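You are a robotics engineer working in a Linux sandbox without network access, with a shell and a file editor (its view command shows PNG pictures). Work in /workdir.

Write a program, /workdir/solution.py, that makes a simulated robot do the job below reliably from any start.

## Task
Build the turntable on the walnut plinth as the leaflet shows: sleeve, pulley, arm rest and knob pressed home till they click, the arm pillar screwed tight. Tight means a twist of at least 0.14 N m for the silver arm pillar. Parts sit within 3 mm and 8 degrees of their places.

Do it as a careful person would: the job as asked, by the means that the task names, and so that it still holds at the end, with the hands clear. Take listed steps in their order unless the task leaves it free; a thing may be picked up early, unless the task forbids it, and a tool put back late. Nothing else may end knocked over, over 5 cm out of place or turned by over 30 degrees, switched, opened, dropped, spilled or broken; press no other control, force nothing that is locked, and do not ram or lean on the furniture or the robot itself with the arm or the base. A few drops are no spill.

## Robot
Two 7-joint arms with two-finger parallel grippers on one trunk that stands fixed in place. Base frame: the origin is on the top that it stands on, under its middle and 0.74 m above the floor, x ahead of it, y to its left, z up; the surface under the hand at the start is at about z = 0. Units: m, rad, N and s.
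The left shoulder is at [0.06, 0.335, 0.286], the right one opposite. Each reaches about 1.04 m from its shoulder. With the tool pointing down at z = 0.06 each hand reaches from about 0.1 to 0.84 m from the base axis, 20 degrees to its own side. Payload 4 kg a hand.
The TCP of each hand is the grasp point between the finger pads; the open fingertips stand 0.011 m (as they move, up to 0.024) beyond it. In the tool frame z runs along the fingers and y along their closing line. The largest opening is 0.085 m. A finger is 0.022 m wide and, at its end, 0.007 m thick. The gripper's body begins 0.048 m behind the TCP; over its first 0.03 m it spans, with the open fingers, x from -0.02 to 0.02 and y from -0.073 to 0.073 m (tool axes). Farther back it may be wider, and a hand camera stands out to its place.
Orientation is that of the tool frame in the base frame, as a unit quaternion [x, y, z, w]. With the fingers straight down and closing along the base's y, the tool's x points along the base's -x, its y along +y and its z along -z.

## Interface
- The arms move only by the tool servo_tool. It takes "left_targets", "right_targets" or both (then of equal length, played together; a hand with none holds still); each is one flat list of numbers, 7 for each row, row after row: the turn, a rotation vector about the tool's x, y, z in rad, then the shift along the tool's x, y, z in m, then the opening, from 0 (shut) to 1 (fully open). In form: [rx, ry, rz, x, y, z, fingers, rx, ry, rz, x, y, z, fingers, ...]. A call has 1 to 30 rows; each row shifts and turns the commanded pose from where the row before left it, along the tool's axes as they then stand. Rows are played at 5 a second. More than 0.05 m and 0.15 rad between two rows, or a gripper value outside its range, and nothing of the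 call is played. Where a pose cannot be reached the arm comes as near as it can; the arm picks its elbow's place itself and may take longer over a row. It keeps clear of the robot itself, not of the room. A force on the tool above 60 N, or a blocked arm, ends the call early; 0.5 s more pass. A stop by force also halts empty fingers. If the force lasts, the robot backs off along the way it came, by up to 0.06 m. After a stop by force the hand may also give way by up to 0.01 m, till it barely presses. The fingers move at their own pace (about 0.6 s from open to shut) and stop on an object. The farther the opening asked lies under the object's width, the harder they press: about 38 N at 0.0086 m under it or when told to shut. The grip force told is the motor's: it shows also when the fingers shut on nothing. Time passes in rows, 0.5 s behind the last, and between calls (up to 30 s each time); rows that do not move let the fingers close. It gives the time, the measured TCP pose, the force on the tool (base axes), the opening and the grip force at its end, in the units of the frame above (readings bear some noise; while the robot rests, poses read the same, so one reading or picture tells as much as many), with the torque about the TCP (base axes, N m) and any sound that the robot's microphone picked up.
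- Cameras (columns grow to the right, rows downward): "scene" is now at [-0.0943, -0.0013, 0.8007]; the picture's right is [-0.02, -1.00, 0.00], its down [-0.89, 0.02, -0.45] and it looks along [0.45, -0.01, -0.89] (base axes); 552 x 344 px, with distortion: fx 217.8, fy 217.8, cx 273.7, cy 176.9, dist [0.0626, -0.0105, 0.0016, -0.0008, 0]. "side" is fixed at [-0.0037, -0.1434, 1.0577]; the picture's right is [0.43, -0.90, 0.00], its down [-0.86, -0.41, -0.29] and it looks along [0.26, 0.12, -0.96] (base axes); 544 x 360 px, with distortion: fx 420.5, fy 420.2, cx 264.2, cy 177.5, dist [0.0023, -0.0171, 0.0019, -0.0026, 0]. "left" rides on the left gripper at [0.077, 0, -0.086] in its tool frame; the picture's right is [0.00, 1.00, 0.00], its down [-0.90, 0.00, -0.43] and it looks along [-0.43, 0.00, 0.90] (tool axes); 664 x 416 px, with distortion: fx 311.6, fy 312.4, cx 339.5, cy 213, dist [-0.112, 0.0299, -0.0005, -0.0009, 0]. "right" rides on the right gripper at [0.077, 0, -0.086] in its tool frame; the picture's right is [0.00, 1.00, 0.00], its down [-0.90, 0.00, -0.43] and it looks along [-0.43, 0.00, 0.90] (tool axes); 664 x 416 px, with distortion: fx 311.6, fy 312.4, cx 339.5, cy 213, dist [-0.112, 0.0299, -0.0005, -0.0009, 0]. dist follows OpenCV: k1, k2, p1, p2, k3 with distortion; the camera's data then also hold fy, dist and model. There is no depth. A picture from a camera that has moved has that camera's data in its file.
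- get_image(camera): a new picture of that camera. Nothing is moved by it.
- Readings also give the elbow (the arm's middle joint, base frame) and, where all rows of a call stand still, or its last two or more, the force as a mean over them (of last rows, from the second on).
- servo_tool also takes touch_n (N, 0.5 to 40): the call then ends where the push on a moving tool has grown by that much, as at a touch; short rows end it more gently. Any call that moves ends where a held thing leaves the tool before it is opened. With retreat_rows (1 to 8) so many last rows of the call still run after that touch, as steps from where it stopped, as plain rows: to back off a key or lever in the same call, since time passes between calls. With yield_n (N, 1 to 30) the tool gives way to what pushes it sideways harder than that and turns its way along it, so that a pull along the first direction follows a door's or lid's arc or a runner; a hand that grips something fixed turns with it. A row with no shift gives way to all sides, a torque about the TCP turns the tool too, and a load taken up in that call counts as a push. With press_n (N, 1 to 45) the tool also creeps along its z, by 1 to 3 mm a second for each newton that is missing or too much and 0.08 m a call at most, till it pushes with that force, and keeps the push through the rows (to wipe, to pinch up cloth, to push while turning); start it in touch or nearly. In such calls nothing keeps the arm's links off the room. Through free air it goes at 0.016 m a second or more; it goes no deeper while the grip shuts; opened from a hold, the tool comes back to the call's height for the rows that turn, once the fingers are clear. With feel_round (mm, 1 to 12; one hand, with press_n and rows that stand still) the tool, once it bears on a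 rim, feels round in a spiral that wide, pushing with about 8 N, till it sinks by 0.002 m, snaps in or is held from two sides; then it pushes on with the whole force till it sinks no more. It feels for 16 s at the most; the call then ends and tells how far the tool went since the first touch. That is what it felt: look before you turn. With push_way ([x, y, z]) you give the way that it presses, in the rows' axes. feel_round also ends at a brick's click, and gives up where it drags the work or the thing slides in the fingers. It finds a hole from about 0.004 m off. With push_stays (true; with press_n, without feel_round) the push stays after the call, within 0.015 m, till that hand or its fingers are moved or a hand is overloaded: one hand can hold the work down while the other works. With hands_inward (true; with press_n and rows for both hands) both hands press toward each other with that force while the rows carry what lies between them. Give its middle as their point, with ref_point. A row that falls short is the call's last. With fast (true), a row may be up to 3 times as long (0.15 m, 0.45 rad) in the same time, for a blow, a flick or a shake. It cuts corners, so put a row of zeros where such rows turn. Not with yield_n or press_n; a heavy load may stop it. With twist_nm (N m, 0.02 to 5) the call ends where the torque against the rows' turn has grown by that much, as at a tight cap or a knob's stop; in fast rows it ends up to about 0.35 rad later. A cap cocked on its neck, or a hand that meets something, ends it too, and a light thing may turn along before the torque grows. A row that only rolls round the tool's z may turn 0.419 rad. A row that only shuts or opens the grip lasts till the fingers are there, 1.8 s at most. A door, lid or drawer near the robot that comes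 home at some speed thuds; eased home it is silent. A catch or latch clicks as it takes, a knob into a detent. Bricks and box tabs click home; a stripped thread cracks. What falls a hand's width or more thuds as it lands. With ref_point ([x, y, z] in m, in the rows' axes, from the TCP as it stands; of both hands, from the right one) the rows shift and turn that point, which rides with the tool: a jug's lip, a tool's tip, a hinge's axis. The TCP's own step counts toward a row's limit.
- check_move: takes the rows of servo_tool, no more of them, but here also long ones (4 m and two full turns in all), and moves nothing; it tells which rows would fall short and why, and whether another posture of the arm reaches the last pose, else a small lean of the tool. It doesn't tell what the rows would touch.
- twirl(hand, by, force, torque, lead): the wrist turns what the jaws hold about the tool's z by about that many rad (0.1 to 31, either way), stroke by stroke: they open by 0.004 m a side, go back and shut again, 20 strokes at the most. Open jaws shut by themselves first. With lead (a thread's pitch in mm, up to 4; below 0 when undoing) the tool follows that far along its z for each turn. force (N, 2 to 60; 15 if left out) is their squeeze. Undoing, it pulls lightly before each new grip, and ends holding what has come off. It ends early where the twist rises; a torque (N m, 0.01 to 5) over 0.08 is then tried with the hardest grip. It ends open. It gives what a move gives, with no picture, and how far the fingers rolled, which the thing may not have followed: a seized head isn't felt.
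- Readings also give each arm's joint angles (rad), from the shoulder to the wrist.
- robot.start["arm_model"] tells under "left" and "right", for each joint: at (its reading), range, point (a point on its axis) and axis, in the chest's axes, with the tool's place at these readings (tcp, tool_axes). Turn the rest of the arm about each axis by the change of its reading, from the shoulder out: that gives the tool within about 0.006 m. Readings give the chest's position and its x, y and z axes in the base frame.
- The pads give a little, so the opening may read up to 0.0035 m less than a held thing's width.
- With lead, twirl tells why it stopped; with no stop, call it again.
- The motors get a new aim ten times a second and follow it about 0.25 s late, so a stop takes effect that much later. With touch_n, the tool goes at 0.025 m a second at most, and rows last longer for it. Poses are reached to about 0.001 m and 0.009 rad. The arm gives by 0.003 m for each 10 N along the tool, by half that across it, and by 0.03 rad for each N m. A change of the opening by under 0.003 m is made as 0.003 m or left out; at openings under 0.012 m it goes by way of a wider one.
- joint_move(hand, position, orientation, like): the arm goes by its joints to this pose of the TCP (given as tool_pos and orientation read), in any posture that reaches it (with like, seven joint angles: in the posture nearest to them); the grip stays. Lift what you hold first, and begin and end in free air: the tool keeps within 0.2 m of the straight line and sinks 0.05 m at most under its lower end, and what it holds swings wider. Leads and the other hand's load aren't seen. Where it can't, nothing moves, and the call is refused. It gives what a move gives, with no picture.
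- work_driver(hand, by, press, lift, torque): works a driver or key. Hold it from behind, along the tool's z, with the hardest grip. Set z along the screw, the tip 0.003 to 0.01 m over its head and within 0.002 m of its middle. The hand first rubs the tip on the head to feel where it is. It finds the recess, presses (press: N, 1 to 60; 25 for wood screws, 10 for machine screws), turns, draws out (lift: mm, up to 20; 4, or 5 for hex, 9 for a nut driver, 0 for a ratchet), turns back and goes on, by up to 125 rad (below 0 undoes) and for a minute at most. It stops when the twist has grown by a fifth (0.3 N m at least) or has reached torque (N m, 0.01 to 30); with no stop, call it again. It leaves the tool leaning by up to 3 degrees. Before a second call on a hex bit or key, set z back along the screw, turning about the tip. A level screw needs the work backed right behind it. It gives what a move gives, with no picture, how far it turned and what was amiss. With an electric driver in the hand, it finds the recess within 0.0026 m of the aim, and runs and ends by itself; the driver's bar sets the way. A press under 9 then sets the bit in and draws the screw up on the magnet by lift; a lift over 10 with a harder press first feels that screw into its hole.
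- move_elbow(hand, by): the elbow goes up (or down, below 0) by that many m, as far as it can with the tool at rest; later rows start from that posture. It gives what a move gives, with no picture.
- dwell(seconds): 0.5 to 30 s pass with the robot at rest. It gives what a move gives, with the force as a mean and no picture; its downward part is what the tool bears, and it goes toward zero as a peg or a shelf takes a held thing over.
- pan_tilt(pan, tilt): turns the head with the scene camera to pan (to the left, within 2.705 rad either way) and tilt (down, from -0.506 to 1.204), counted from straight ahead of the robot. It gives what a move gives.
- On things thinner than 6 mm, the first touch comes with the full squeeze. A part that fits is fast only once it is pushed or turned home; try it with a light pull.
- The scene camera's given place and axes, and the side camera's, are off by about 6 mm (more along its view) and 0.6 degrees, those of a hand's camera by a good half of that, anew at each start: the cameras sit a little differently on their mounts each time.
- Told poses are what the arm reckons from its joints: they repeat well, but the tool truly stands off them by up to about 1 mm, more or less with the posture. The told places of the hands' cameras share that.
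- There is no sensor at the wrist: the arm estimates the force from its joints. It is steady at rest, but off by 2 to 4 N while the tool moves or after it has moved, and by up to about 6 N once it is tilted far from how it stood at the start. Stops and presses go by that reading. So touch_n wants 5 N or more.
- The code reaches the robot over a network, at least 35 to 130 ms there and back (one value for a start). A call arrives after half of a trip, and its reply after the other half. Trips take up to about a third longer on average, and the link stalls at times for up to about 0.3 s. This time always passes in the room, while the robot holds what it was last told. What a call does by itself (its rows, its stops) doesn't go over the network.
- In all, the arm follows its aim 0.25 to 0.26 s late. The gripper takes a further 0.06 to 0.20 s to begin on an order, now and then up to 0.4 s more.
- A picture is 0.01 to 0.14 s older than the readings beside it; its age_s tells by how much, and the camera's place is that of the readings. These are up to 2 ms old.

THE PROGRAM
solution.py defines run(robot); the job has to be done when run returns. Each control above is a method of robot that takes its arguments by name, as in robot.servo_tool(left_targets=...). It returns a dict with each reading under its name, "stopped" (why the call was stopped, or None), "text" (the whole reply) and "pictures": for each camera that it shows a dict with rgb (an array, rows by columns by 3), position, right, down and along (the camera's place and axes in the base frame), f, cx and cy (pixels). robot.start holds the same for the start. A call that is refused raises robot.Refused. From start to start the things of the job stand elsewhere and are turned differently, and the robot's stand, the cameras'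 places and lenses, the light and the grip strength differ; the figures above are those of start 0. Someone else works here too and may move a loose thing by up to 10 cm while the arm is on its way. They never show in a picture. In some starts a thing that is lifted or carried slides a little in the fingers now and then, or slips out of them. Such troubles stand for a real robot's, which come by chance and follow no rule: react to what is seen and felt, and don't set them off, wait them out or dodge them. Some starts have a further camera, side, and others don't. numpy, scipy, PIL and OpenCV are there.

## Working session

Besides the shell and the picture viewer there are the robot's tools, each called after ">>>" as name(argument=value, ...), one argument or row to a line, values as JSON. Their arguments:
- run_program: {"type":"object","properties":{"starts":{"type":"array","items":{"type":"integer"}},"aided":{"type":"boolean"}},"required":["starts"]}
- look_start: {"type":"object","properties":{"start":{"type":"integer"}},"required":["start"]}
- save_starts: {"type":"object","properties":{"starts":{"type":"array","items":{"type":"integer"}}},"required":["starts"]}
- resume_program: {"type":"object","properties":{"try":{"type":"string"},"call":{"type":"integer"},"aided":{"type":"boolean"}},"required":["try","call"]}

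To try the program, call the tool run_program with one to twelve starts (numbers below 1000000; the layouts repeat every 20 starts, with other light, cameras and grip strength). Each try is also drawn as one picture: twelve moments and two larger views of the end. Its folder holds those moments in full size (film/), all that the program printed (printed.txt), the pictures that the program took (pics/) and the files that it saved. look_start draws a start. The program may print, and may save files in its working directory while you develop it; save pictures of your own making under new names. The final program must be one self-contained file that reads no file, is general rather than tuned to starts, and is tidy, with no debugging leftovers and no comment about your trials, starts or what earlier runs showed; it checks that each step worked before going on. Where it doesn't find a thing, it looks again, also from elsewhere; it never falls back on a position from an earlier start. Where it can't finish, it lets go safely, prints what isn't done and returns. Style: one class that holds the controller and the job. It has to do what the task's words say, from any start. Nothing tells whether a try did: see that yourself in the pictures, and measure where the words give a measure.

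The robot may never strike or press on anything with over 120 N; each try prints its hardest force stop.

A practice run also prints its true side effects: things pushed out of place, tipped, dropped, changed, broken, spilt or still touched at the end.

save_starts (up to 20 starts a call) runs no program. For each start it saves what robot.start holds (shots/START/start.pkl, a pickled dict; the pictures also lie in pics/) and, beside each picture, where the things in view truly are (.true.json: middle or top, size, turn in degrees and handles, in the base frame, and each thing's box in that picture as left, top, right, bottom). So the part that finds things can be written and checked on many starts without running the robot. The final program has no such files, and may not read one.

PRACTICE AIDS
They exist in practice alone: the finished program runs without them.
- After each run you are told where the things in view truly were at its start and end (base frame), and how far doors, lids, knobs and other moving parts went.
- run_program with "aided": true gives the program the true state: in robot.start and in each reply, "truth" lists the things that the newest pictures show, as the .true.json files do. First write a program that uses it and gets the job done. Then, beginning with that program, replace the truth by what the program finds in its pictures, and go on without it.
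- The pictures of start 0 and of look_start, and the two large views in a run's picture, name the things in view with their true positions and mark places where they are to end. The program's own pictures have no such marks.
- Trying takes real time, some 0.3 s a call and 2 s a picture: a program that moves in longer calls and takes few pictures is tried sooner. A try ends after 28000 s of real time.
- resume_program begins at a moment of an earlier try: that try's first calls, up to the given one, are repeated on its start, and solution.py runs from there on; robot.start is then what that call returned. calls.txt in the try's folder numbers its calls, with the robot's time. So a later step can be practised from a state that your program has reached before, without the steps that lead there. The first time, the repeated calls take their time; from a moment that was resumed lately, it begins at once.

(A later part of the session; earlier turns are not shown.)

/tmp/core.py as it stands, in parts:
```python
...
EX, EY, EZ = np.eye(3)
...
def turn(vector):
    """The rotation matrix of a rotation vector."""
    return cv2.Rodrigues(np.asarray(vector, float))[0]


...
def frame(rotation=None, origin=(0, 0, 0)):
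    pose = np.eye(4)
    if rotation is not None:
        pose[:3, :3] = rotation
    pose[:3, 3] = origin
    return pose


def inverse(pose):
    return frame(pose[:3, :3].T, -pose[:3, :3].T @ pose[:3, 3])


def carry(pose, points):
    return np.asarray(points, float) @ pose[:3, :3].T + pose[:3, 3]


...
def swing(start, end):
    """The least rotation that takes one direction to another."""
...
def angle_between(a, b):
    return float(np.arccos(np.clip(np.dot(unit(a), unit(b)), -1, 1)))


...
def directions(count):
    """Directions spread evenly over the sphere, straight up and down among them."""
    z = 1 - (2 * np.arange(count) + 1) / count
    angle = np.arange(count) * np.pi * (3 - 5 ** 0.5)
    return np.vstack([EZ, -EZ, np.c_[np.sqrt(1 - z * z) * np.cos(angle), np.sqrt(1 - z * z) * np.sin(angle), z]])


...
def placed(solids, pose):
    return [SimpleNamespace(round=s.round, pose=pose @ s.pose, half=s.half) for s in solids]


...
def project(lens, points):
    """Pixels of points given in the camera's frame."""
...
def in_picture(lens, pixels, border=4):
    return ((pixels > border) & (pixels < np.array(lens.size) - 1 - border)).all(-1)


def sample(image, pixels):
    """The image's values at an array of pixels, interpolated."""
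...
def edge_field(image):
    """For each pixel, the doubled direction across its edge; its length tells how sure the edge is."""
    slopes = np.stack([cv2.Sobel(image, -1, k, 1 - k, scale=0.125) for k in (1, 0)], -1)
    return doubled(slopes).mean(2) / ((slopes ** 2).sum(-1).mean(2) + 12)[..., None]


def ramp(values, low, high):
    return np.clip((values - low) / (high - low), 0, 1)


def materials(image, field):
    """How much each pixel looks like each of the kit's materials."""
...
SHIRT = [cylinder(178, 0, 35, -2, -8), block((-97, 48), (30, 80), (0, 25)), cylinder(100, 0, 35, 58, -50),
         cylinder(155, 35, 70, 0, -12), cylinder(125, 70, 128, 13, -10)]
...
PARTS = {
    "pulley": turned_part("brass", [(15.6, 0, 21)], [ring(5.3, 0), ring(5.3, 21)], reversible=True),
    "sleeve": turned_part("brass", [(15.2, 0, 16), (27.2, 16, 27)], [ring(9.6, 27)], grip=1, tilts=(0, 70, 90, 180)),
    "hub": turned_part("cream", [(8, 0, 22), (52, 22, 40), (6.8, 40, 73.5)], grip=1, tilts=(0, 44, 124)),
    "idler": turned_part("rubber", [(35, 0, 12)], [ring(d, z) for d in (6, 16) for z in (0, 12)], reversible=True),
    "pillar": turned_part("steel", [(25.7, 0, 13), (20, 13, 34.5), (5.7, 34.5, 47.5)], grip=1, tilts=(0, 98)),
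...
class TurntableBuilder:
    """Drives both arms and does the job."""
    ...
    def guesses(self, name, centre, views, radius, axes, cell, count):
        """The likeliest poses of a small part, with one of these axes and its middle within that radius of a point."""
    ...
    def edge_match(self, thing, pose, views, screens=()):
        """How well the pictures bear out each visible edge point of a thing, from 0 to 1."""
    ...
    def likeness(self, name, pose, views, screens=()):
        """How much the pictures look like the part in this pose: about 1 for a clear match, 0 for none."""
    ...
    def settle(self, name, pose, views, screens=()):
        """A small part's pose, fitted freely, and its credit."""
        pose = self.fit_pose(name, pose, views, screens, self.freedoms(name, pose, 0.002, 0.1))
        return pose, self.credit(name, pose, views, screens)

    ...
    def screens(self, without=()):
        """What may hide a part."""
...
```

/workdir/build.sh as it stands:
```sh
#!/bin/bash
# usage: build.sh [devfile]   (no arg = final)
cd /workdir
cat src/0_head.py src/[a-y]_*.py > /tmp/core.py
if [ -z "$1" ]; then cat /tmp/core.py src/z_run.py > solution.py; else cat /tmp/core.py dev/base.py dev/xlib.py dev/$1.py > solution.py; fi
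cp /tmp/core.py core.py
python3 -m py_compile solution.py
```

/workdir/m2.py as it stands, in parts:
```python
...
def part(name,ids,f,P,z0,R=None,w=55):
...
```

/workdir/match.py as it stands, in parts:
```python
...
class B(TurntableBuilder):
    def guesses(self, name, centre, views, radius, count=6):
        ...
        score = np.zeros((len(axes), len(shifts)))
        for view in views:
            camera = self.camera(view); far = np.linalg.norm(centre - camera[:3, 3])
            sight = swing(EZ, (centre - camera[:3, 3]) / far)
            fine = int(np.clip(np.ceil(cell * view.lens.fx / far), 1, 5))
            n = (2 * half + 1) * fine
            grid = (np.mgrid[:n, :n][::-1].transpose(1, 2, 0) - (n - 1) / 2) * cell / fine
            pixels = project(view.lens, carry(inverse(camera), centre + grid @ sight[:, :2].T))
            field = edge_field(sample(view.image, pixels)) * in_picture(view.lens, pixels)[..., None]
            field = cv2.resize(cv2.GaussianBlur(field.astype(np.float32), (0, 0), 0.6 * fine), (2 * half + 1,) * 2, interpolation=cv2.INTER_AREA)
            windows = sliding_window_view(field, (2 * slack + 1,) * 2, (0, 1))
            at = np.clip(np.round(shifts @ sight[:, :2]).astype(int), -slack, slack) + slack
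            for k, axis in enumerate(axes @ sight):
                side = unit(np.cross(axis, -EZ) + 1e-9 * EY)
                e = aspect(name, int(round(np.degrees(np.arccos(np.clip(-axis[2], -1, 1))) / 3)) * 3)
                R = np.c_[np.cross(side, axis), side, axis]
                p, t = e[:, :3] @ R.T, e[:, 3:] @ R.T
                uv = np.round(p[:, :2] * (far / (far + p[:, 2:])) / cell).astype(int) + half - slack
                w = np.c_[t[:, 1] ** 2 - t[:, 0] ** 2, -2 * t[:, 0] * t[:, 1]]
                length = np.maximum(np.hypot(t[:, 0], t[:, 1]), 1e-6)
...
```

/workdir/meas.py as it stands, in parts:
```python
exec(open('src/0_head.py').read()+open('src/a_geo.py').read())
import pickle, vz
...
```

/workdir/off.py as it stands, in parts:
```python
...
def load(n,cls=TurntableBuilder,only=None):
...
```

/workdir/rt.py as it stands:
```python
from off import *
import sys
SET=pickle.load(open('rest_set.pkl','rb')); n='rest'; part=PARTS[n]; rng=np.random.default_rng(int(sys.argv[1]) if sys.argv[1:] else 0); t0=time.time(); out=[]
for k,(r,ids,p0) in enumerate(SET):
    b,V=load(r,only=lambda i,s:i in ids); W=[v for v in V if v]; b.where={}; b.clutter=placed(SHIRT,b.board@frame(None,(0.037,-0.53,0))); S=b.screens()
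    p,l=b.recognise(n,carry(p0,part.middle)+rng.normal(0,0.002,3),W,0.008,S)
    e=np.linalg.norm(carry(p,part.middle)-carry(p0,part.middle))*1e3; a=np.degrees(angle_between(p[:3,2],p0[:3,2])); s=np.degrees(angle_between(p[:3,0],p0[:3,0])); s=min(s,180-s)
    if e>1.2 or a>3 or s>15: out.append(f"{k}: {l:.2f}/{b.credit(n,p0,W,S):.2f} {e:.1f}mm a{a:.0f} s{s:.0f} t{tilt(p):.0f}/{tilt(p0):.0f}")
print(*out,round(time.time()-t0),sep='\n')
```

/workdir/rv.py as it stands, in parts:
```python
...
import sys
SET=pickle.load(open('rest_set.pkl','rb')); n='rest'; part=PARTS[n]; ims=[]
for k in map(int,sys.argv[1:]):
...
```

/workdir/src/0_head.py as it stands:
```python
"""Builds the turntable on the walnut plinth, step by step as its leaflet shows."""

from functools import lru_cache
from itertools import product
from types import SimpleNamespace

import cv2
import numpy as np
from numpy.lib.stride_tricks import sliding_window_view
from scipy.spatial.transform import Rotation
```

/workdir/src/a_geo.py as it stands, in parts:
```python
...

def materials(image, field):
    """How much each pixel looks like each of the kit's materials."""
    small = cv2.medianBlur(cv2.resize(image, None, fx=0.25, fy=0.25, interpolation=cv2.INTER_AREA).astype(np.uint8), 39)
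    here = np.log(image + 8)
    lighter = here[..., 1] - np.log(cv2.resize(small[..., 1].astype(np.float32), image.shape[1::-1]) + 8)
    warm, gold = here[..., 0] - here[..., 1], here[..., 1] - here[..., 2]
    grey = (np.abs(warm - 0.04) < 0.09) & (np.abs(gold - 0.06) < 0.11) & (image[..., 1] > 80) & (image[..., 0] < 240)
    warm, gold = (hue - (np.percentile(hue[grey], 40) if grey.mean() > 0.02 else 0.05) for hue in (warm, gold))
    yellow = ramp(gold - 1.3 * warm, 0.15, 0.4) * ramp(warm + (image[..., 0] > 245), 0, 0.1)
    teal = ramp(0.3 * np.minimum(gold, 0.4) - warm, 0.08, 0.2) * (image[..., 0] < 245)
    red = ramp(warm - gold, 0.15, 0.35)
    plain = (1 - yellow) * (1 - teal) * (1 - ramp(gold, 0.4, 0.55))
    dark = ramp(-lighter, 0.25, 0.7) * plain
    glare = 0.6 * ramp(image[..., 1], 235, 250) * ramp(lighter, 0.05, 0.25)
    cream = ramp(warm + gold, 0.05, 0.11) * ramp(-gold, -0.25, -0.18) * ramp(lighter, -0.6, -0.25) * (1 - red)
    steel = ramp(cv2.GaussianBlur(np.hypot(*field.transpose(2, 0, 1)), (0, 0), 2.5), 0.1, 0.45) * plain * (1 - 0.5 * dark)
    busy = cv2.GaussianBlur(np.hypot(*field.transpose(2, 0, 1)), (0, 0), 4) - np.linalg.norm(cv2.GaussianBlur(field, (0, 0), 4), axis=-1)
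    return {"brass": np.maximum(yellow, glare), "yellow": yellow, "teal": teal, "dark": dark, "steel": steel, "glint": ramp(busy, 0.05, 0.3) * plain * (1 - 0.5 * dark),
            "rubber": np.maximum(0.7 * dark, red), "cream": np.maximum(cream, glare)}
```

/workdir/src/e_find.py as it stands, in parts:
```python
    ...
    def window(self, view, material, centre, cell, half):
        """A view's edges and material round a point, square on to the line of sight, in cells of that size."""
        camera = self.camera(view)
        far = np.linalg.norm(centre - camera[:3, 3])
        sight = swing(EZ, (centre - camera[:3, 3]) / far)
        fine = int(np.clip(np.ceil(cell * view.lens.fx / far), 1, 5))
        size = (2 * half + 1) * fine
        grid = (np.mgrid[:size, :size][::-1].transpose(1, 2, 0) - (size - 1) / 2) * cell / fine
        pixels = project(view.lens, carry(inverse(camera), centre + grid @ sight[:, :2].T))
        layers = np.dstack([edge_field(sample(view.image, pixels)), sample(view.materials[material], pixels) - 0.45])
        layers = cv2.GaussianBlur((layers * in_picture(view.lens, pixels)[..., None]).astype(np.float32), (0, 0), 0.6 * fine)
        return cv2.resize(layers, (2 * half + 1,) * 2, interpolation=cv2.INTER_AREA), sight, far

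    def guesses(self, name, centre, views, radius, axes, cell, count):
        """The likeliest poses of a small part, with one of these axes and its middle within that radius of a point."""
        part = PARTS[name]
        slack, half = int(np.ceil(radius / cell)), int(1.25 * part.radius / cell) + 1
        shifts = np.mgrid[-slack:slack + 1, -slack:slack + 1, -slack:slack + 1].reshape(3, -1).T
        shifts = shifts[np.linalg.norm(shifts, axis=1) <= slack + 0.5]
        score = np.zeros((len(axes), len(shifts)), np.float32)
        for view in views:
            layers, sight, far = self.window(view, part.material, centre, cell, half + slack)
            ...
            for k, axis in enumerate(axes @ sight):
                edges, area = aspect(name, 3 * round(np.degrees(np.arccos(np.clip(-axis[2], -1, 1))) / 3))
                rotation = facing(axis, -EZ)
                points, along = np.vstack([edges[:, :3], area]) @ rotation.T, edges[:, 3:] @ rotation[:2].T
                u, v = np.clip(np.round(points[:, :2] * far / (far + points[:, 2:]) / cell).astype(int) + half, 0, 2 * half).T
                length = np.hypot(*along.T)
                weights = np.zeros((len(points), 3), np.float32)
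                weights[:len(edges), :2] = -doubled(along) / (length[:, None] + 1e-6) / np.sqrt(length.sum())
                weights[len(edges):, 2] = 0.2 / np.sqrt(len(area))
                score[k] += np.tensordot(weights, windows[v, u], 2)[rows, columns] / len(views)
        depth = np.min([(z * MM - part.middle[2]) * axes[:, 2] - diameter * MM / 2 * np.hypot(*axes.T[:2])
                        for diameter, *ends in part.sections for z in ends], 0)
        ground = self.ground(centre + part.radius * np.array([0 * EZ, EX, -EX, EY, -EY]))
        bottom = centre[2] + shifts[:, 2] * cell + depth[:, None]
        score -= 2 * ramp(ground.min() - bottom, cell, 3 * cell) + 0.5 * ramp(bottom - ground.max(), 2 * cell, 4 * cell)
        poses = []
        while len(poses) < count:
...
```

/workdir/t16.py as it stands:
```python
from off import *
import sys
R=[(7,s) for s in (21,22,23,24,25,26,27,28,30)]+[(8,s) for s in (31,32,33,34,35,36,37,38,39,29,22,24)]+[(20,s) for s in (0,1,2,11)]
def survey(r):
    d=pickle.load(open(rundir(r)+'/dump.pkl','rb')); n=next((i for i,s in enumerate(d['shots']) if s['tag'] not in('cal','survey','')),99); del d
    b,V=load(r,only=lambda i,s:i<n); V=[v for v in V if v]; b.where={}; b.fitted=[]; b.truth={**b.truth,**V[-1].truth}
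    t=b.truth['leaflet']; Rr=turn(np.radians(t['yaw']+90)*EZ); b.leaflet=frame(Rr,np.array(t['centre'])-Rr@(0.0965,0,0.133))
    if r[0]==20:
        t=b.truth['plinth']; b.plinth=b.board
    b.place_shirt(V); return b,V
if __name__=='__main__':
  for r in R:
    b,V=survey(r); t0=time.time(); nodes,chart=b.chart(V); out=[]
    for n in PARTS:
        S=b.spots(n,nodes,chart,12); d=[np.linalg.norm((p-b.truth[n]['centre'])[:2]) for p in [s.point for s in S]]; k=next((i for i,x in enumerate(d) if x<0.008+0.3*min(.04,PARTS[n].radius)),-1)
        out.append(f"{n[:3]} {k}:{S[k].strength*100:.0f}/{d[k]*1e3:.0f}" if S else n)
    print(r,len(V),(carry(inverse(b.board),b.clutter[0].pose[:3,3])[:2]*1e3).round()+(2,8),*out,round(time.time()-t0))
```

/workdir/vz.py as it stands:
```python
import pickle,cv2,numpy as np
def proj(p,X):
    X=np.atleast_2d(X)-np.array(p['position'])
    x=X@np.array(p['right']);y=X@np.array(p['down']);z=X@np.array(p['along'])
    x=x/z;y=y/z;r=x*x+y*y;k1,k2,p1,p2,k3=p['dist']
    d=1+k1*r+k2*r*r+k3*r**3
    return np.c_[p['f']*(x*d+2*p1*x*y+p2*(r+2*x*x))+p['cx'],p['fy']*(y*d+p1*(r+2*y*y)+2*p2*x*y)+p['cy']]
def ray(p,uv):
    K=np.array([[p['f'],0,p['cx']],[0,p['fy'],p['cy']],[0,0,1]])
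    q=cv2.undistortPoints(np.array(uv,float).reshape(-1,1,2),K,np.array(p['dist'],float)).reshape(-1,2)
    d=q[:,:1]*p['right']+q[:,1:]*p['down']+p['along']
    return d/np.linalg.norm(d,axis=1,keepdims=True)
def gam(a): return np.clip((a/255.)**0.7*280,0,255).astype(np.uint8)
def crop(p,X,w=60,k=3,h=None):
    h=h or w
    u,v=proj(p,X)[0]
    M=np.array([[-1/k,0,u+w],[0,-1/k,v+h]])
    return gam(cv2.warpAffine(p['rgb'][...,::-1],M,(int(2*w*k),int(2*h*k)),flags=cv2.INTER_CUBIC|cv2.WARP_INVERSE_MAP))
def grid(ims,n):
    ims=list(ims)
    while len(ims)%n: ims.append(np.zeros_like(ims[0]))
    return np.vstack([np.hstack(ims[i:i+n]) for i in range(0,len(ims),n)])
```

View /workdir/v/a.png

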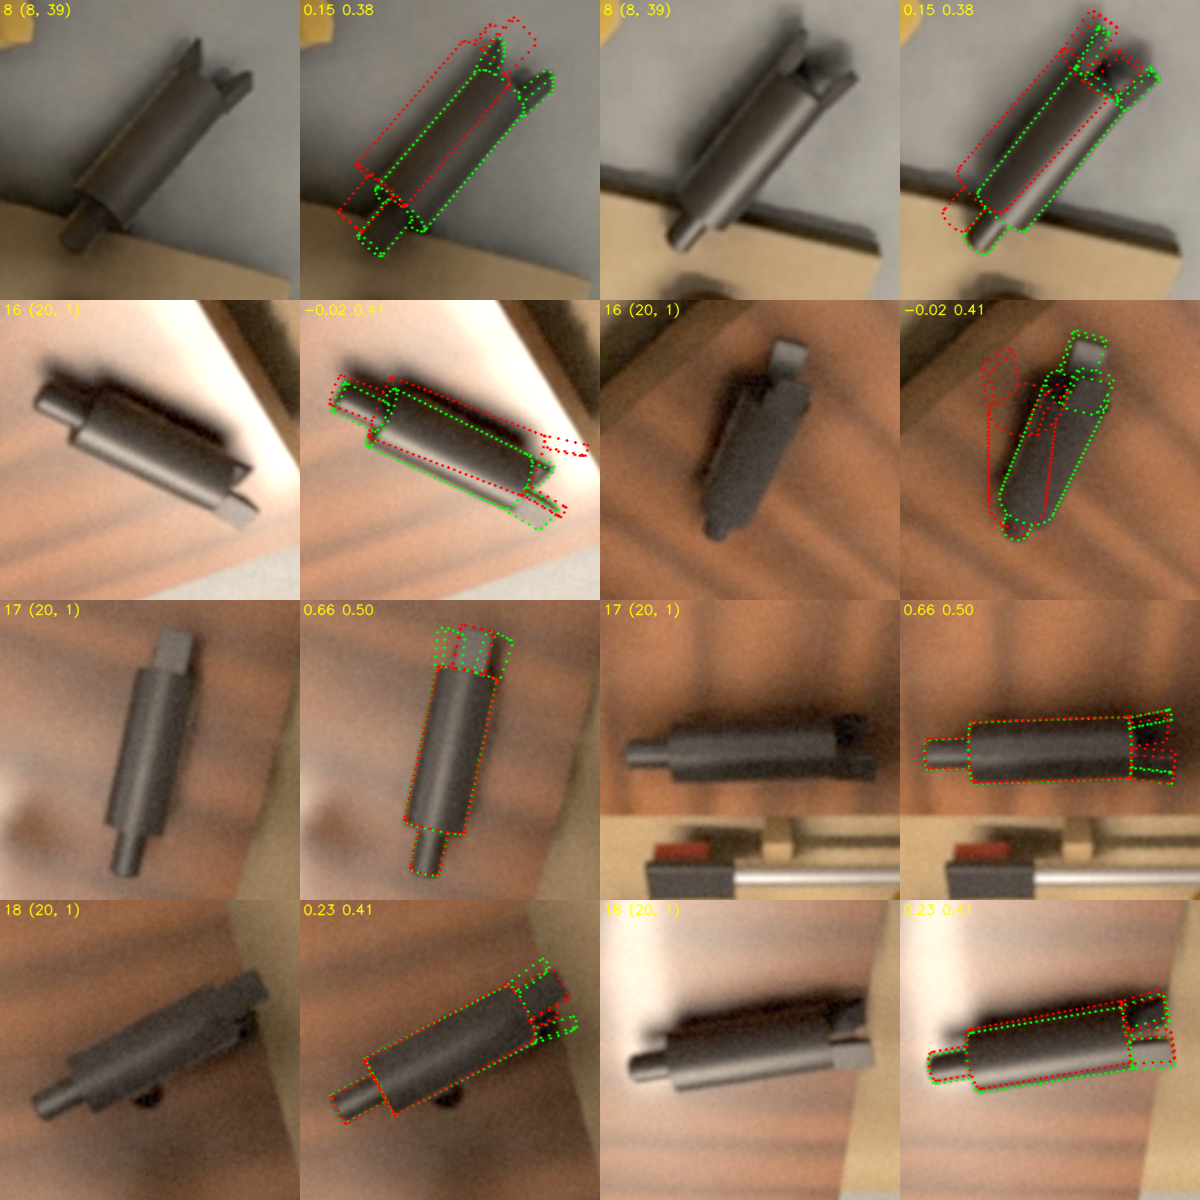

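```bash
cd /workdir; export OMP_NUM_THREADS=1 OPENBLAS_NUM_THREADS=1; cat > rq.py <<'E'
from off import *
SET=pickle.load(open('rest_set.pkl','rb')); n='rest'; part=PARTS[n]
for k in (8,16,18,21):
    r,ids,p0=SET[k]
    b,V=load(r,only=lambda i,s:i in ids); W=[v for v in V if v]; b.where={}; b.clutter=placed(SHIRT,b.board@frame(None,(0.037,-0.53,0))); S=b.screens(); c=carry(p0,part.middle)
    def E(p): return f"{np.linalg.norm(carry(p,part.middle)-c)*1e3:.1f}/{np.degrees(angle_between(p[:3,2],p0[:3,2])):.0f}"
    t0=time.time()
    axes=directions(220); poses=b.guesses(n,c+0.002,W,0.008,axes,part.radius/13,4); print(k,'coarse',*map(E,poses),round(time.time()-t0,1))
    axes=np.array([turn(y*EZ)@turn(np.radians(t)*EY)@EZ for y in np.arange(90)*np.pi/45 for t in (82,90,98)]); poses=b.guesses(n,c+0.002,W,0.01,axes,0.0012,10); print('  flat',*map(E,poses),round(time.time()-t0,1))
    print('  ',*[f"{E(p)}:{l:.2f}" for p,l in (b.settle(n,p,W,S) for p in poses)],round(time.time()-t0,1))
    for v in W: print('   mat',b.likeness(n,p0,[v],S),b.edge_match(part,p0,[v],S).mean())
E
python3 rq.py
```

```text
8 coarse 6.0/16 7.1/171 9.1/16 5.6/15 0.1
  flat 8.3/8 5.9/172 6.5/17 6.5/8 7.6/172 4.3/2 4.3/174 5.7/164 7.7/10 5.6/164 0.3
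   7.9/3:-0.15 7.0/176:0.10 5.8/20:-0.29 7.7/4:-0.08 8.4/175:-0.41 4.3/3:0.19 4.3/173:0.02 5.3/164:-0.52 8.8/13:-0.04 4.8/160:-0.19 1.3
   mat 0.3153506419790463 0.2761402567916185
   mat 0.44904699192133335 0.32961879676853334
16 coarse 6.0/4 7.7/27 6.9/176 7.2/4 0.1
  flat 5.9/1 5.1/1 5.7/11 8.1/11 7.6/12 5.6/11 6.2/176 6.9/1 4.9/12 8.8/1 0.2
   6.1/3:-0.17 5.4/2:-0.08 5.6/6:-0.14 5.7/5:-0.26 9.1/13:-0.36 6.0/12:-0.08 6.3/177:-0.16 5.4/3:0.07 6.0/7:-0.46 7.8/5:-0.54 1.2
   mat 0.5280228244993846 0.3640346091633768
   mat 0.27669840507885907 0.2606793620315436
18 coarse 5.7/2 5.7/172 7.7/159 5.6/157 0.1
  flat 7.9/8 3.0/9 7.9/9 6.0/9 7.9/172 7.3/11 6.8/169 7.2/8 8.8/7 7.2/179 0.2
   6.3/1:0.10 4.1/8:-0.20 6.5/5:-0.24 5.4/8:-0.05 6.3/178:-0.01 7.2/9:-0.23 6.7/178:-0.07 7.1/1:-0.03 6.2/1:0.11 6.4/178:0.01 1.3
   mat 0.21596145765642488 0.2513097975898549
   mat 0.6551768653003953 0.41489015936827944
21 coarse 2.1/8 5.3/20 2.1/175 11.5/8 0.1
  flat 1.2/2 4.6/9 4.3/11 1.8/178 7.2/2 4.3/169 6.9/2 8.1/16 3.4/178 4.6/169 0.2
   0.3/1:0.33 2.7/6:0.37 5.3/15:0.04 2.0/178:0.34 6.6/6:-0.25 5.0/168:0.11 6.0/2:0.06 9.0/12:-0.06 3.3/178:0.17 4.7/166:0.10 1.3
   mat 0.40724104464014493 0.312896417856058
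   mat 0.5576649175543443 0.3730659670217377
```

```bash
cd /workdir; export OMP_NUM_THREADS=1 OPENBLAS_NUM_THREADS=1; sed -e 's/def guesses(self, name, centre, views, radius, axes, cell, count):/def guesses(self, name, centre, views, radius, axes, cell, count, colour=0.2):/; s/weights\[len(edges):, 2\] = 0.2 \//weights[len(edges):, 2] = colour \//' -i src/e_find.py; ./build.sh a1; cat > rq.py <<'E'
from off import *
SET=pickle.load(open('rest_set.pkl','rb')); n='rest'; part=PARTS[n]
for k in (8,16,18,21):
    r,ids,p0=SET[k]
    b,V=load(r,only=lambda i,s:i in ids); W=[v for v in V if v]; b.where={}; b.clutter=placed(SHIRT,b.board@frame(None,(0.037,-0.53,0))); S=b.screens(); c=carry(p0,part.middle)
    def E(p): return f"{np.linalg.norm(carry(p,part.middle)-c)*1e3:.1f}/{np.degrees(angle_between(p[:3,2],p0[:3,2])):.0f}"
    t0=time.time()
    for col in (0.1,0.05,0):
      for cell in (0.0012,0.0008):
        axes=np.array([turn(y*EZ)@turn(np.radians(t)*EY)@EZ for y in np.arange(120)*np.pi/60 for t in (82,90,98)]); poses=b.guesses(n,c+0.002,W,0.01,axes,cell,8,col); print(k,col,cell,*map(E,poses),round(time.time()-t0,1))
E
python3 rq.py
```

```text
8 0.1 0.0012 6.5/16 8.3/8 5.9/172 5.9/8 3.7/0 4.1/180 7.7/9 5.6/164 0.2
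8 0.1 0.0008 6.9/16 3.5/0 8.6/8 3.5/180 4.7/0 8.4/3 5.8/3 0.7/0 0.7
8 0.05 0.0012 6.5/16 8.3/8 5.9/172 3.7/0 5.9/8 3.7/180 5.6/164 7.7/9 0.9
8 0.05 0.0008 6.9/16 3.5/0 8.6/8 3.5/180 4.7/0 8.4/3 5.8/3 9.1/16 1.3
8 0 0.0012 6.5/16 8.3/8 5.9/172 3.7/0 3.7/180 5.9/8 5.6/164 7.7/9 1.5
8 0 0.0008 6.9/16 3.5/0 3.5/180 8.6/8 4.7/0 8.4/3 5.8/3 9.1/16 1.7
16 0.1 0.0012 4.9/9 7.0/2 5.3/1 5.5/11 8.1/11 8.3/11 8.3/173 6.2/176 0.2
16 0.1 0.0008 6.6/2 5.7/9 5.0/9 5.2/1 5.0/1 5.8/10 7.9/10 9.2/173 0.5
16 0.05 0.0012 4.9/9 7.0/2 4.9/1 5.5/11 8.1/11 8.3/11 8.3/173 6.2/176 0.7
16 0.05 0.0008 6.6/2 5.7/9 5.0/9 5.2/1 5.0/1 5.8/10 9.2/173 7.9/10 0.9
16 0 0.0012 4.9/9 7.0/2 4.9/1 5.5/11 8.1/11 8.3/11 8.3/173 6.2/176 1.1
16 0 0.0008 6.6/2 5.7/9 5.0/9 5.2/1 5.0/1 9.2/173 5.8/10 7.9/10 1.4
18 0.1 0.0012 7.9/1 7.9/9 6.0/9 7.9/172 3.0/9 8.8/11 7.3/11 4.5/8 0.2
18 0.1 0.0008 6.1/1 3.8/9 5.6/8 8.4/4 7.1/178 7.7/8 7.4/1 2.9/1 0.6
18 0.05 0.0012 7.9/1 7.9/9 6.0/9 3.0/9 7.9/172 8.8/11 7.3/11 4.5/8 0.7
18 0.05 0.0008 3.8/9 6.1/1 5.6/8 8.4/4 7.7/8 7.1/178 7.4/1 2.9/1 1.0
18 0 0.0012 7.9/1 6.1/9 3.0/9 8.8/9 7.9/172 7.0/9 8.8/11 7.3/11 1.2
18 0 0.0008 3.8/9 5.6/8 6.1/1 8.4/4 7.7/8 2.9/1 7.1/178 7.4/1 1.5
21 0.1 0.0012 1.2/1 3.8/12 4.3/9 1.2/176 7.2/2 4.3/170 7.0/4 4.6/172 0.2
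21 0.1 0.0008 1.3/1 1.3/179 3.5/10 1.7/1 4.4/9 3.6/7 2.4/8 5.8/12 0.5
21 0.05 0.0012 1.2/1 3.8/12 4.3/9 1.2/176 7.2/2 4.3/170 4.6/172 7.8/5 0.7
21 0.05 0.0008 1.3/1 1.3/179 3.5/10 1.7/1 4.4/9 3.6/7 2.4/8 5.8/12 1.0
21 0 0.0012 1.2/1 3.8/12 4.3/9 1.2/176 7.2/2 4.3/170 4.6/172 7.8/5 1.2
21 0 0.0008 1.3/1 1.3/179 3.5/10 1.7/1 4.4/9 3.6/7 2.4/8 5.8/12 1.4
```

```bash
cd /workdir; export OMP_NUM_THREADS=1 OPENBLAS_NUM_THREADS=1; cat > rq.py <<'E'
from off import *
import sys
SET=pickle.load(open('rest_set.pkl','rb')); n='rest'; part=PARTS[n]
PAR={}
def window(self, view, material, centre, cell, half):
        camera = self.camera(view)
        far = np.linalg.norm(centre - camera[:3, 3])
        sight = swing(EZ, (centre - camera[:3, 3]) / far)
        fine = int(np.clip(np.ceil(cell * view.lens.fx / far), 1, 5))
        size = (2 * half + 1) * fine
        grid = (np.mgrid[:size, :size][::-1].transpose(1, 2, 0) - (size - 1) / 2) * cell / fine
        pixels = project(view.lens, carry(inverse(camera), centre + grid @ sight[:, :2].T))
        im=sample(view.image, pixels)
        if PAR['log']: im=(PAR['log']*np.log(im+12)).astype(np.float32)
        f=edge_field(im)
        if PAR['ridge']:
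            m=np.sqrt(sum(cv2.Sobel(im,-1,k,1-k,scale=.125)**2 for k in(0,1)).mean(2)); f=f*ramp(m/(cv2.GaussianBlur(m,(0,0),2)+1e-3),0.9,1.3)[...,None]*2
        f=f-PAR['a']*cv2.GaussianBlur(f,(0,0),PAR['s'])
        layers = np.dstack([f, sample(view.materials[material], pixels) - 0.45])
        layers = cv2.GaussianBlur((layers * in_picture(view.lens, pixels)[..., None]).astype(np.float32), (0, 0), 0.6 * fine)
        return cv2.resize(layers, (2 * half + 1,) * 2, interpolation=cv2.INTER_AREA), sight, far
TurntableBuilder.window=window
D=[]
for k in range(24):
    r,ids,p0=SET[k]
    b,V=load(r,only=lambda i,s:i in ids); W=[v for v in V if v]; b.shots=None; b.where={}; b.clutter=placed(SHIRT,b.board@frame(None,(0.037,-0.53,0))); D.append((b,W,p0))
axes=np.array([turn(y*EZ)@turn(np.radians(t)*EY)@EZ for y in np.arange(120)*np.pi/60 for t in (82,90,98)])
for log,ridge,a,s,col in [(0,0,0,3,.2),(0,0,1,3,.1),(0,0,1,2,.05),(0,1,0,3,.1),(0,1,1,3,.1),(60,1,1,3,.1),(60,1,0,3,.1),(0,1,1,3,.0),(0,1,1,3,.2)]:
    PAR.update(log=log,ridge=ridge,a=a,s=s); out=[]
    for b,W,p0 in D:
        c=carry(p0,part.middle); poses=b.guesses(n,c+0.002,W,0.01,axes,0.001,9,col)
        out.append(next((str(i) for i,p in enumerate(poses) if np.linalg.norm(carry(p,part.middle)-c)<0.002 and abs(p[:3,2]@p0[:3,2])>0.996),'-'))
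    print(PAR,col,''.join(out),flush=True)
E
python3 rq.py
```

```text
{'log': 0, 'ridge': 0, 'a': 0, 's': 3} 0.2 00200000--000000-0-00000
{'log': 0, 'ridge': 0, 'a': 1, 's': 3} 0.1 000000000-00000000000000
{'log': 0, 'ridge': 0, 'a': 1, 's': 2} 0.05 000000000-00000000000000
{'log': 0, 'ridge': 1, 'a': 0, 's': 3} 0.1 000000000-00000000200000
{'log': 0, 'ridge': 1, 'a': 1, 's': 3} 0.1 000000000-00000000000000
{'log': 60, 'ridge': 1, 'a': 1, 's': 3} 0.1 000000000-00000010000000
{'log': 60, 'ridge': 1, 'a': 0, 's': 3} 0.1 000000000-000000-0200000
{'log': 0, 'ridge': 1, 'a': 1, 's': 3} 0.0 000000000-00000000000000
{'log': 0, 'ridge': 1, 'a': 1, 's': 3} 0.2 000000000-00000000000000
```

```bash
cd /workdir; export OMP_NUM_THREADS=1 OPENBLAS_NUM_THREADS=1; python3 - <<'E'
s=open('src/e_find.py').read()
s=s.replace("radius, axes, cell, count, colour=0.2):","radius, axes, cell, count):").replace("weights[len(edges):, 2] = colour /","weights[len(edges):, 2] = 0.2 /")
s=s.replace("""        layers = np.dstack([edge_field(sample(view.image, pixels)), sample(view.materials[material], pixels) - 0.45])
""","""        field = edge_field(sample(view.image, pixels))
        # Shading and shadows make broad slopes: only what stands out from its surroundings is an edge.
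        layers = np.dstack([1.8 * (field - cv2.GaussianBlur(field, (0, 0), 3)), sample(view.materials[material], pixels) - 0.45])
""")
open('src/e_find.py','w').write(s)
E
./build.sh a1; python3 rt.py 0 > /tmp/a & python3 bench.py > /tmp/b; wait; cat /tmp/a /tmp/b
```

```text
17: 0.66/0.50 0.4mm a0 s51 t90/90
18: 0.50/0.41 0.1mm a0 s84 t89/90
62
(8, 31) 30 idler 1.35 [-0.78 -0.82 -1.9 ] 0 0 True 
(8, 39) 23 rest 0.37 [-0.87 -0.38  1.27] 98 97 True 
(8, 24) 29 knob 1.08 [ 1.01 -0.16  0.34] 33 31 True bore0.05
(20, 1) 22 pulley 0.73 [ 0.31 -0.59 -0.67] 85 90 True 
(20, 1) 54 knob 1.1 [ 0.18 -0.35 -0.51] 90 89 True bore0.12
(20, 1) 63 knob 0.8 [ 0.44 -0.35  1.13] 178 180 True bore0.30
(20, 1) 72 knob 0.75 [ 0.08 -0.04  1.35] 178 180 True bore0.33
(20, 1) 111 rest 0.37 [ 2.1  -0.15  2.97] 88 89 False 
(20, 1) 125 rest 0.13 [-0.15 -2.75 -0.23] 90 89 True 
(20, 1) 155 rest 0.24 [ 0.57 -0.5  -0.27] 90 89 True 
(20, 2) 47 sleeve 1.2 [ 1.   -0.6  -0.42] 5 0 True 
(20, 2) 88 rest 0.42 [ 2.93 -1.25  4.68] 94 90 False 
{'sleeve': (18, np.float64(0.96), np.float64(1.13)), 'weight': (13, np.float64(0.65), np.float64(0.83)), 'pillar': (15, np.float64(0.7), np.float64(0.94)), 'knob': (19, np.float64(0.75), np.float64(1.11)), 'counterweight': (13, np.float64(0.99), np.float64(1.36)), 'adapter': (12, np.float64(1.21), np.float64(1.53)), 'pulley': (21, np.float64(0.68), np.float64(1.03)), 'hub': (16, np.float64(0.93), np.float64(1.47)), 'rest': (36, np.float64(0.13), np.float64(0.75)), 'idler': (16, np.float64(0.72), np.float64(1.22))} 181
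```

```bash
cd /workdir; export OMP_NUM_THREADS=1 OPENBLAS_NUM_THREADS=1; python3 - <<'E'
s=open('src/a_geo.py').read()
old=s[s.index("def materials(image, field):"):]
new='''def materials(image, field):
    """How much each pixel looks like each of the kit's materials."""
    small = cv2.medianBlur(cv2.resize(image, None, fx=0.25, fy=0.25, interpolation=cv2.INTER_AREA).astype(np.uint8), 39)
    here = np.log(image + 8)
    over = here - np.log(cv2.resize(small.astype(np.float32), image.shape[1::-1]) + 8)
    lighter, cooler = over[..., 1], over[..., 1] - over[..., 0]
    warm, gold = here[..., 0] - here[..., 1], here[..., 1] - here[..., 2]
    grey = (np.abs(warm - 0.04) < 0.09) & (np.abs(gold - 0.06) < 0.11) & (image[..., 1] > 80) & (image[..., 0] < 240)
    warm, gold = (hue - (np.percentile(hue[grey], 40) if grey.mean() > 0.02 else 0.05) for hue in (warm, gold))
    yellow = ramp(gold - 1.3 * warm, 0.15, 0.4) * ramp(warm + (image[..., 0] > 245), 0, 0.1)
    teal = ramp(0.3 * np.minimum(gold, 0.4) - warm, 0.08, 0.2) * (image[..., 0] < 245)
    red = ramp(warm - gold, 0.15, 0.35)
    plain = (1 - yellow) * (1 - teal) * (1 - ramp(gold, 0.4, 0.55))
    dark = np.maximum(ramp(-lighter, 0.25, 0.7), ramp(cooler, 0.1, 0.2) * ramp(-lighter, -0.3, 0)) * plain
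    glare = 0.6 * ramp(image[..., 1], 235, 250) * ramp(lighter, 0.05, 0.25)
    cream = ramp(warm + gold, 0.05, 0.11) * ramp(-gold, -0.25, -0.18) * ramp(lighter, -0.6, -0.25) * (1 - red)
    edgy, metal = np.linalg.norm(field, axis=-1), plain * (1 - 0.5 * dark)
    busy = cv2.GaussianBlur(edgy, (0, 0), 4) - np.linalg.norm(cv2.GaussianBlur(field, (0, 0), 4), axis=-1)
    return {"brass": np.maximum(yellow, glare), "yellow": yellow, "teal": teal, "dark": dark,
            "steel": ramp(cv2.GaussianBlur(edgy, (0, 0), 2.5), 0.1, 0.45) * metal, "glint": ramp(busy, 0.05, 0.3) * metal,
            "rubber": np.maximum(0.7 * dark, red), "cream": np.maximum(cream, glare)}
'''
open('src/a_geo.py','w').write(s.replace(old,new))
E
./build.sh a1; python3 bench.py rest weight pillar idler > /tmp/b & python3 t16.py > /tmp/a; wait; cat /tmp/b; cut -c1-200 /tmp/a
```

```text
(8, 31) 30 idler 1.35 [-0.78 -0.82 -1.9 ] 0 0 True 
(8, 39) 23 rest 0.37 [-0.84 -0.3   1.08] 99 97 True 
(20, 1) 111 rest 0.39 [ 2.24 -0.2   3.09] 88 89 False 
(20, 1) 125 rest 0.37 [-0.68  0.01 -0.2 ] 90 89 True 
{'weight': (13, np.float64(0.65), np.float64(0.83)), 'pillar': (15, np.float64(0.7), np.float64(0.94)), 'rest': (36, np.float64(0.37), np.float64(0.77)), 'idler': (16, np.float64(0.72), np.float64(1.22))} 117
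(7, 21) 12 [  35. -530.] pul 1:78/1 sle 2:70/4 hub 0:67/1 idl 0:70/3 pil 4:45/12 kno 0:98/0 res 0:74/3 cou 0:85/1 ada 0:71/3 wei 0:92/1 pla 0:18/7 ton 0:51/4 7
(7, 22) 9 [  35. -525.] pul 1:74/1 sle 1:77/9 hub 0:67/3 idl 0:64/4 pil 5:44/6 knob res 0:72/0 cou 2:69/4 ada 0:100/1 wei 0:84/4 pla 0:18/4 ton 0:65/3 6
(7, 23) 13 [  35. -525.] pul 1:69/2 sle 2:61/2 hub 0:91/0 idl 0:67/2 pil 5:41/11 kno 0:92/2 res 2:53/3 cou 0:71/3 ada 0:94/1 wei 0:85/1 pla 0:25/10 ton 0:48/9 6
(7, 24) 12 [  35. -525.] pul 1:86/4 sle 2:66/2 hub 0:91/2 idl 0:68/3 pil 4:46/9 kno 0:94/3 res 5:50/6 cou 0:80/1 ada 0:75/2 wei 0:92/3 pla 0:23/7 ton 0:57/9 6
(7, 25) 13 [  35. -530.] pul 1:74/2 sle 2:63/3 hub 0:69/1 idl 0:67/2 pil 6:44/6 kno 0:96/2 res 0:80/6 cou 0:68/1 ada 0:92/2 wei 0:87/3 pla 0:29/4 ton 1:51/3 6
(7, 26) 13 [  35. -530.] pul 2:65/2 sle 1:79/0 hub 0:82/3 idl 0:63/2 pil 7:37/10 kno 0:99/1 res 2:64/2 cou 0:80/1 ada 0:90/3 wei 0:93/2 pla 0:26/16 ton 0:66/3 6
(7, 27) 12 [  10. -535.] pul 0:65/1 sle 1:64/1 hub 0:91/2 idl 0:70/1 pil 6:32/7 kno 0:64/3 res 4:47/9 cou 1:55/2 ada 0:95/2 wei 0:88/1 pla 0:15/8 ton 0:59/10 6
(7, 28) 12 [  30. -530.] pul 0:74/1 sle 2:59/2 hub 0:73/4 idl 0:69/3 pil 3:43/10 kno 0:93/3 res 5:48/6 cou 0:64/2 ada 0:99/2 wei 1:73/9 pla -1:8/562 ton 0:53/10 6
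(7, 30) 13 [  35. -530.] pul 0:93/1 sle 1:79/3 hub 0:77/3 idl 0:72/1 pil 1:45/7 kno 0:92/3 res 1:64/5 cou 4:36/4 ada 0:96/2 wei 0:85/3 pla -1:8/467 ton 0:48/2 6
(8, 31) 12 [  35. -530.] pul 3:50/4 sle 2:70/3 hub 0:94/1 idl 0:71/3 pil 3:49/7 kno 0:94/2 res 2:55/2 cou 0:83/2 ada 0:76/2 wei 3:60/3 pla 2:9/11 ton 0:55/4 6
(8, 32) 13 [  35. -530.] pul 0:80/2 sle 3:49/1 hub 3:44/2 idl 0:74/2 pil 4:46/6 kno 0:89/2 res 5:50/2 cou 2:59/2 ada 0:96/0 wei 1:73/4 pla 0:24/10 ton 0:56/3 6
(8, 33) 13 [  35. -530.] pul 0:83/3 sle 5:41/2 hub 0:82/3 idl 0:71/2 pil 4:48/6 kno 0:82/3 res 0:78/3 cou 2:54/1 ada 0:98/1 wei 0:93/3 pla 0:19/11 ton 0:58/3 6
(8, 34) 13 [  35. -525.] pul 0:79/2 sle 1:66/2 hub 0:93/1 idl 0:73/6 pil 9:33/11 kno 0:82/1 res 5:48/2 cou 3:58/3 ada 0:95/2 wei 0:94/2 pla 0:18/8 ton 0:55/9 6
(8, 35) 13 [  35. -530.] pul 0:77/1 sle 3:44/6 hub 0:67/7 idl 0:61/1 pil 9:38/7 kno 0:74/3 res 0:63/8 cou 0:69/1 ada 0:95/1 wei 0:90/5 pla 0:17/6 ton 0:58/10 6
(8, 36) 13 [  35. -525.] pul 3:56/3 sle 2:50/2 hub 0:82/3 idl 0:77/3 pil 7:40/2 kno 0:95/0 res 0:69/1 cou 0:76/2 ada 0:92/2 wei 1:77/1 pla 0:20/8 ton 0:54/9 6
(8, 37) 13 [  35. -525.] pul 7:32/3 sle 1:77/2 hub 0:90/3 idl 0:72/4 pil 5:39/6 kno 0:91/2 res 0:71/5 cou 1:67/1 ada 0:94/2 wei 1:65/4 pla 0:28/8 ton 0:64/3 6
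(8, 38) 13 [  35. -525.] pul 0:87/0 sle 1:57/1 hub 0:94/2 idl 0:69/2 pil 2:49/9 kno 0:92/2 res 0:75/3 cou 1:65/2 ada 1:58/3 wei 0:80/2 pla 0:25/4 ton 0:51/4 6
(8, 39) 13 [  40. -530.] pul 1:66/2 sle 2:58/4 hub 0:67/8 idl 0:63/4 pil 2:51/6 kno 0:71/3 res 0:72/5 cou 0:72/1 ada 0:88/2 wei 1:86/3 pla 0:30/5 ton 0:58/3 6
(8, 29) 13 [  35. -530.] pul 1:71/3 sle 2:46/2 hub 0:65/4 idl 0:64/1 pil 3:45/10 kno 0:92/1 res 0:79/4 cou 0:70/3 ada 0:89/2 wei 1:75/3 pla 0:25/6 ton 0:52/4 6
(8, 22) 13 [  35. -530.] pul 1:77/1 sle 2:70/9 hub 0:80/3 idl 0:66/4 pil 6:40/6 kno 0:78/2 res 0:71/1 cou 0:72/2 ada 0:99/1 wei 0:78/6 pla 0:17/4 ton 0:59/3 6
(8, 24) 13 [  35. -525.] pul 0:91/2 sle 0:76/2 hub 0:87/2 idl 0:74/3 pil 1:52/6 kno 0:92/3 res 2:56/3 cou 1:71/1 ada 0:73/2 wei 0:93/3 pla 0:18/8 ton 0:58/4 6
(20, 0) 25 [  30. -530.] pul 1:65/3 sle 2:60/2 hub 0:92/1 idl 0:71/0 pil 6:30/11 kno 0:85/1 res 0:68/7 cou 0:66/2 ada 0:72/2 wei 1:74/5 pla 0:32/8 ton 0:54/9 7
(20, 1) 22 [  40. -535.] pul 2:76/1 sle 2:58/2 hub 0:65/1 idl 0:64/1 pil 5:38/8 kno 0:99/0 res 0:65/3 cou 0:80/1 ada 0:66/3 wei 0:91/1 pla 0:18/8 ton 0:55/3 7
(20, 2) 25 [  35. -530.] pul 0:71/1 sle 2:67/9 hub 0:51/3 idl 0:63/2 pil 7:31/6 kno 0:81/1 res 2:58/6 cou 0:68/2 ada 0:98/1 wei 0:79/6 pla 0:31/9 ton 0:60/3 7
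(20, 11) 22 [  35. -525.] pul 4:49/3 sle 1:75/3 hub 0:63/1 idl 0:65/1 pil 2:40/9 kno 0:80/1 res 3:54/3 cou 1:61/1 ada 0:80/2 wei 2:55/3 pla 0:24/8 ton 0:56/4 7
```

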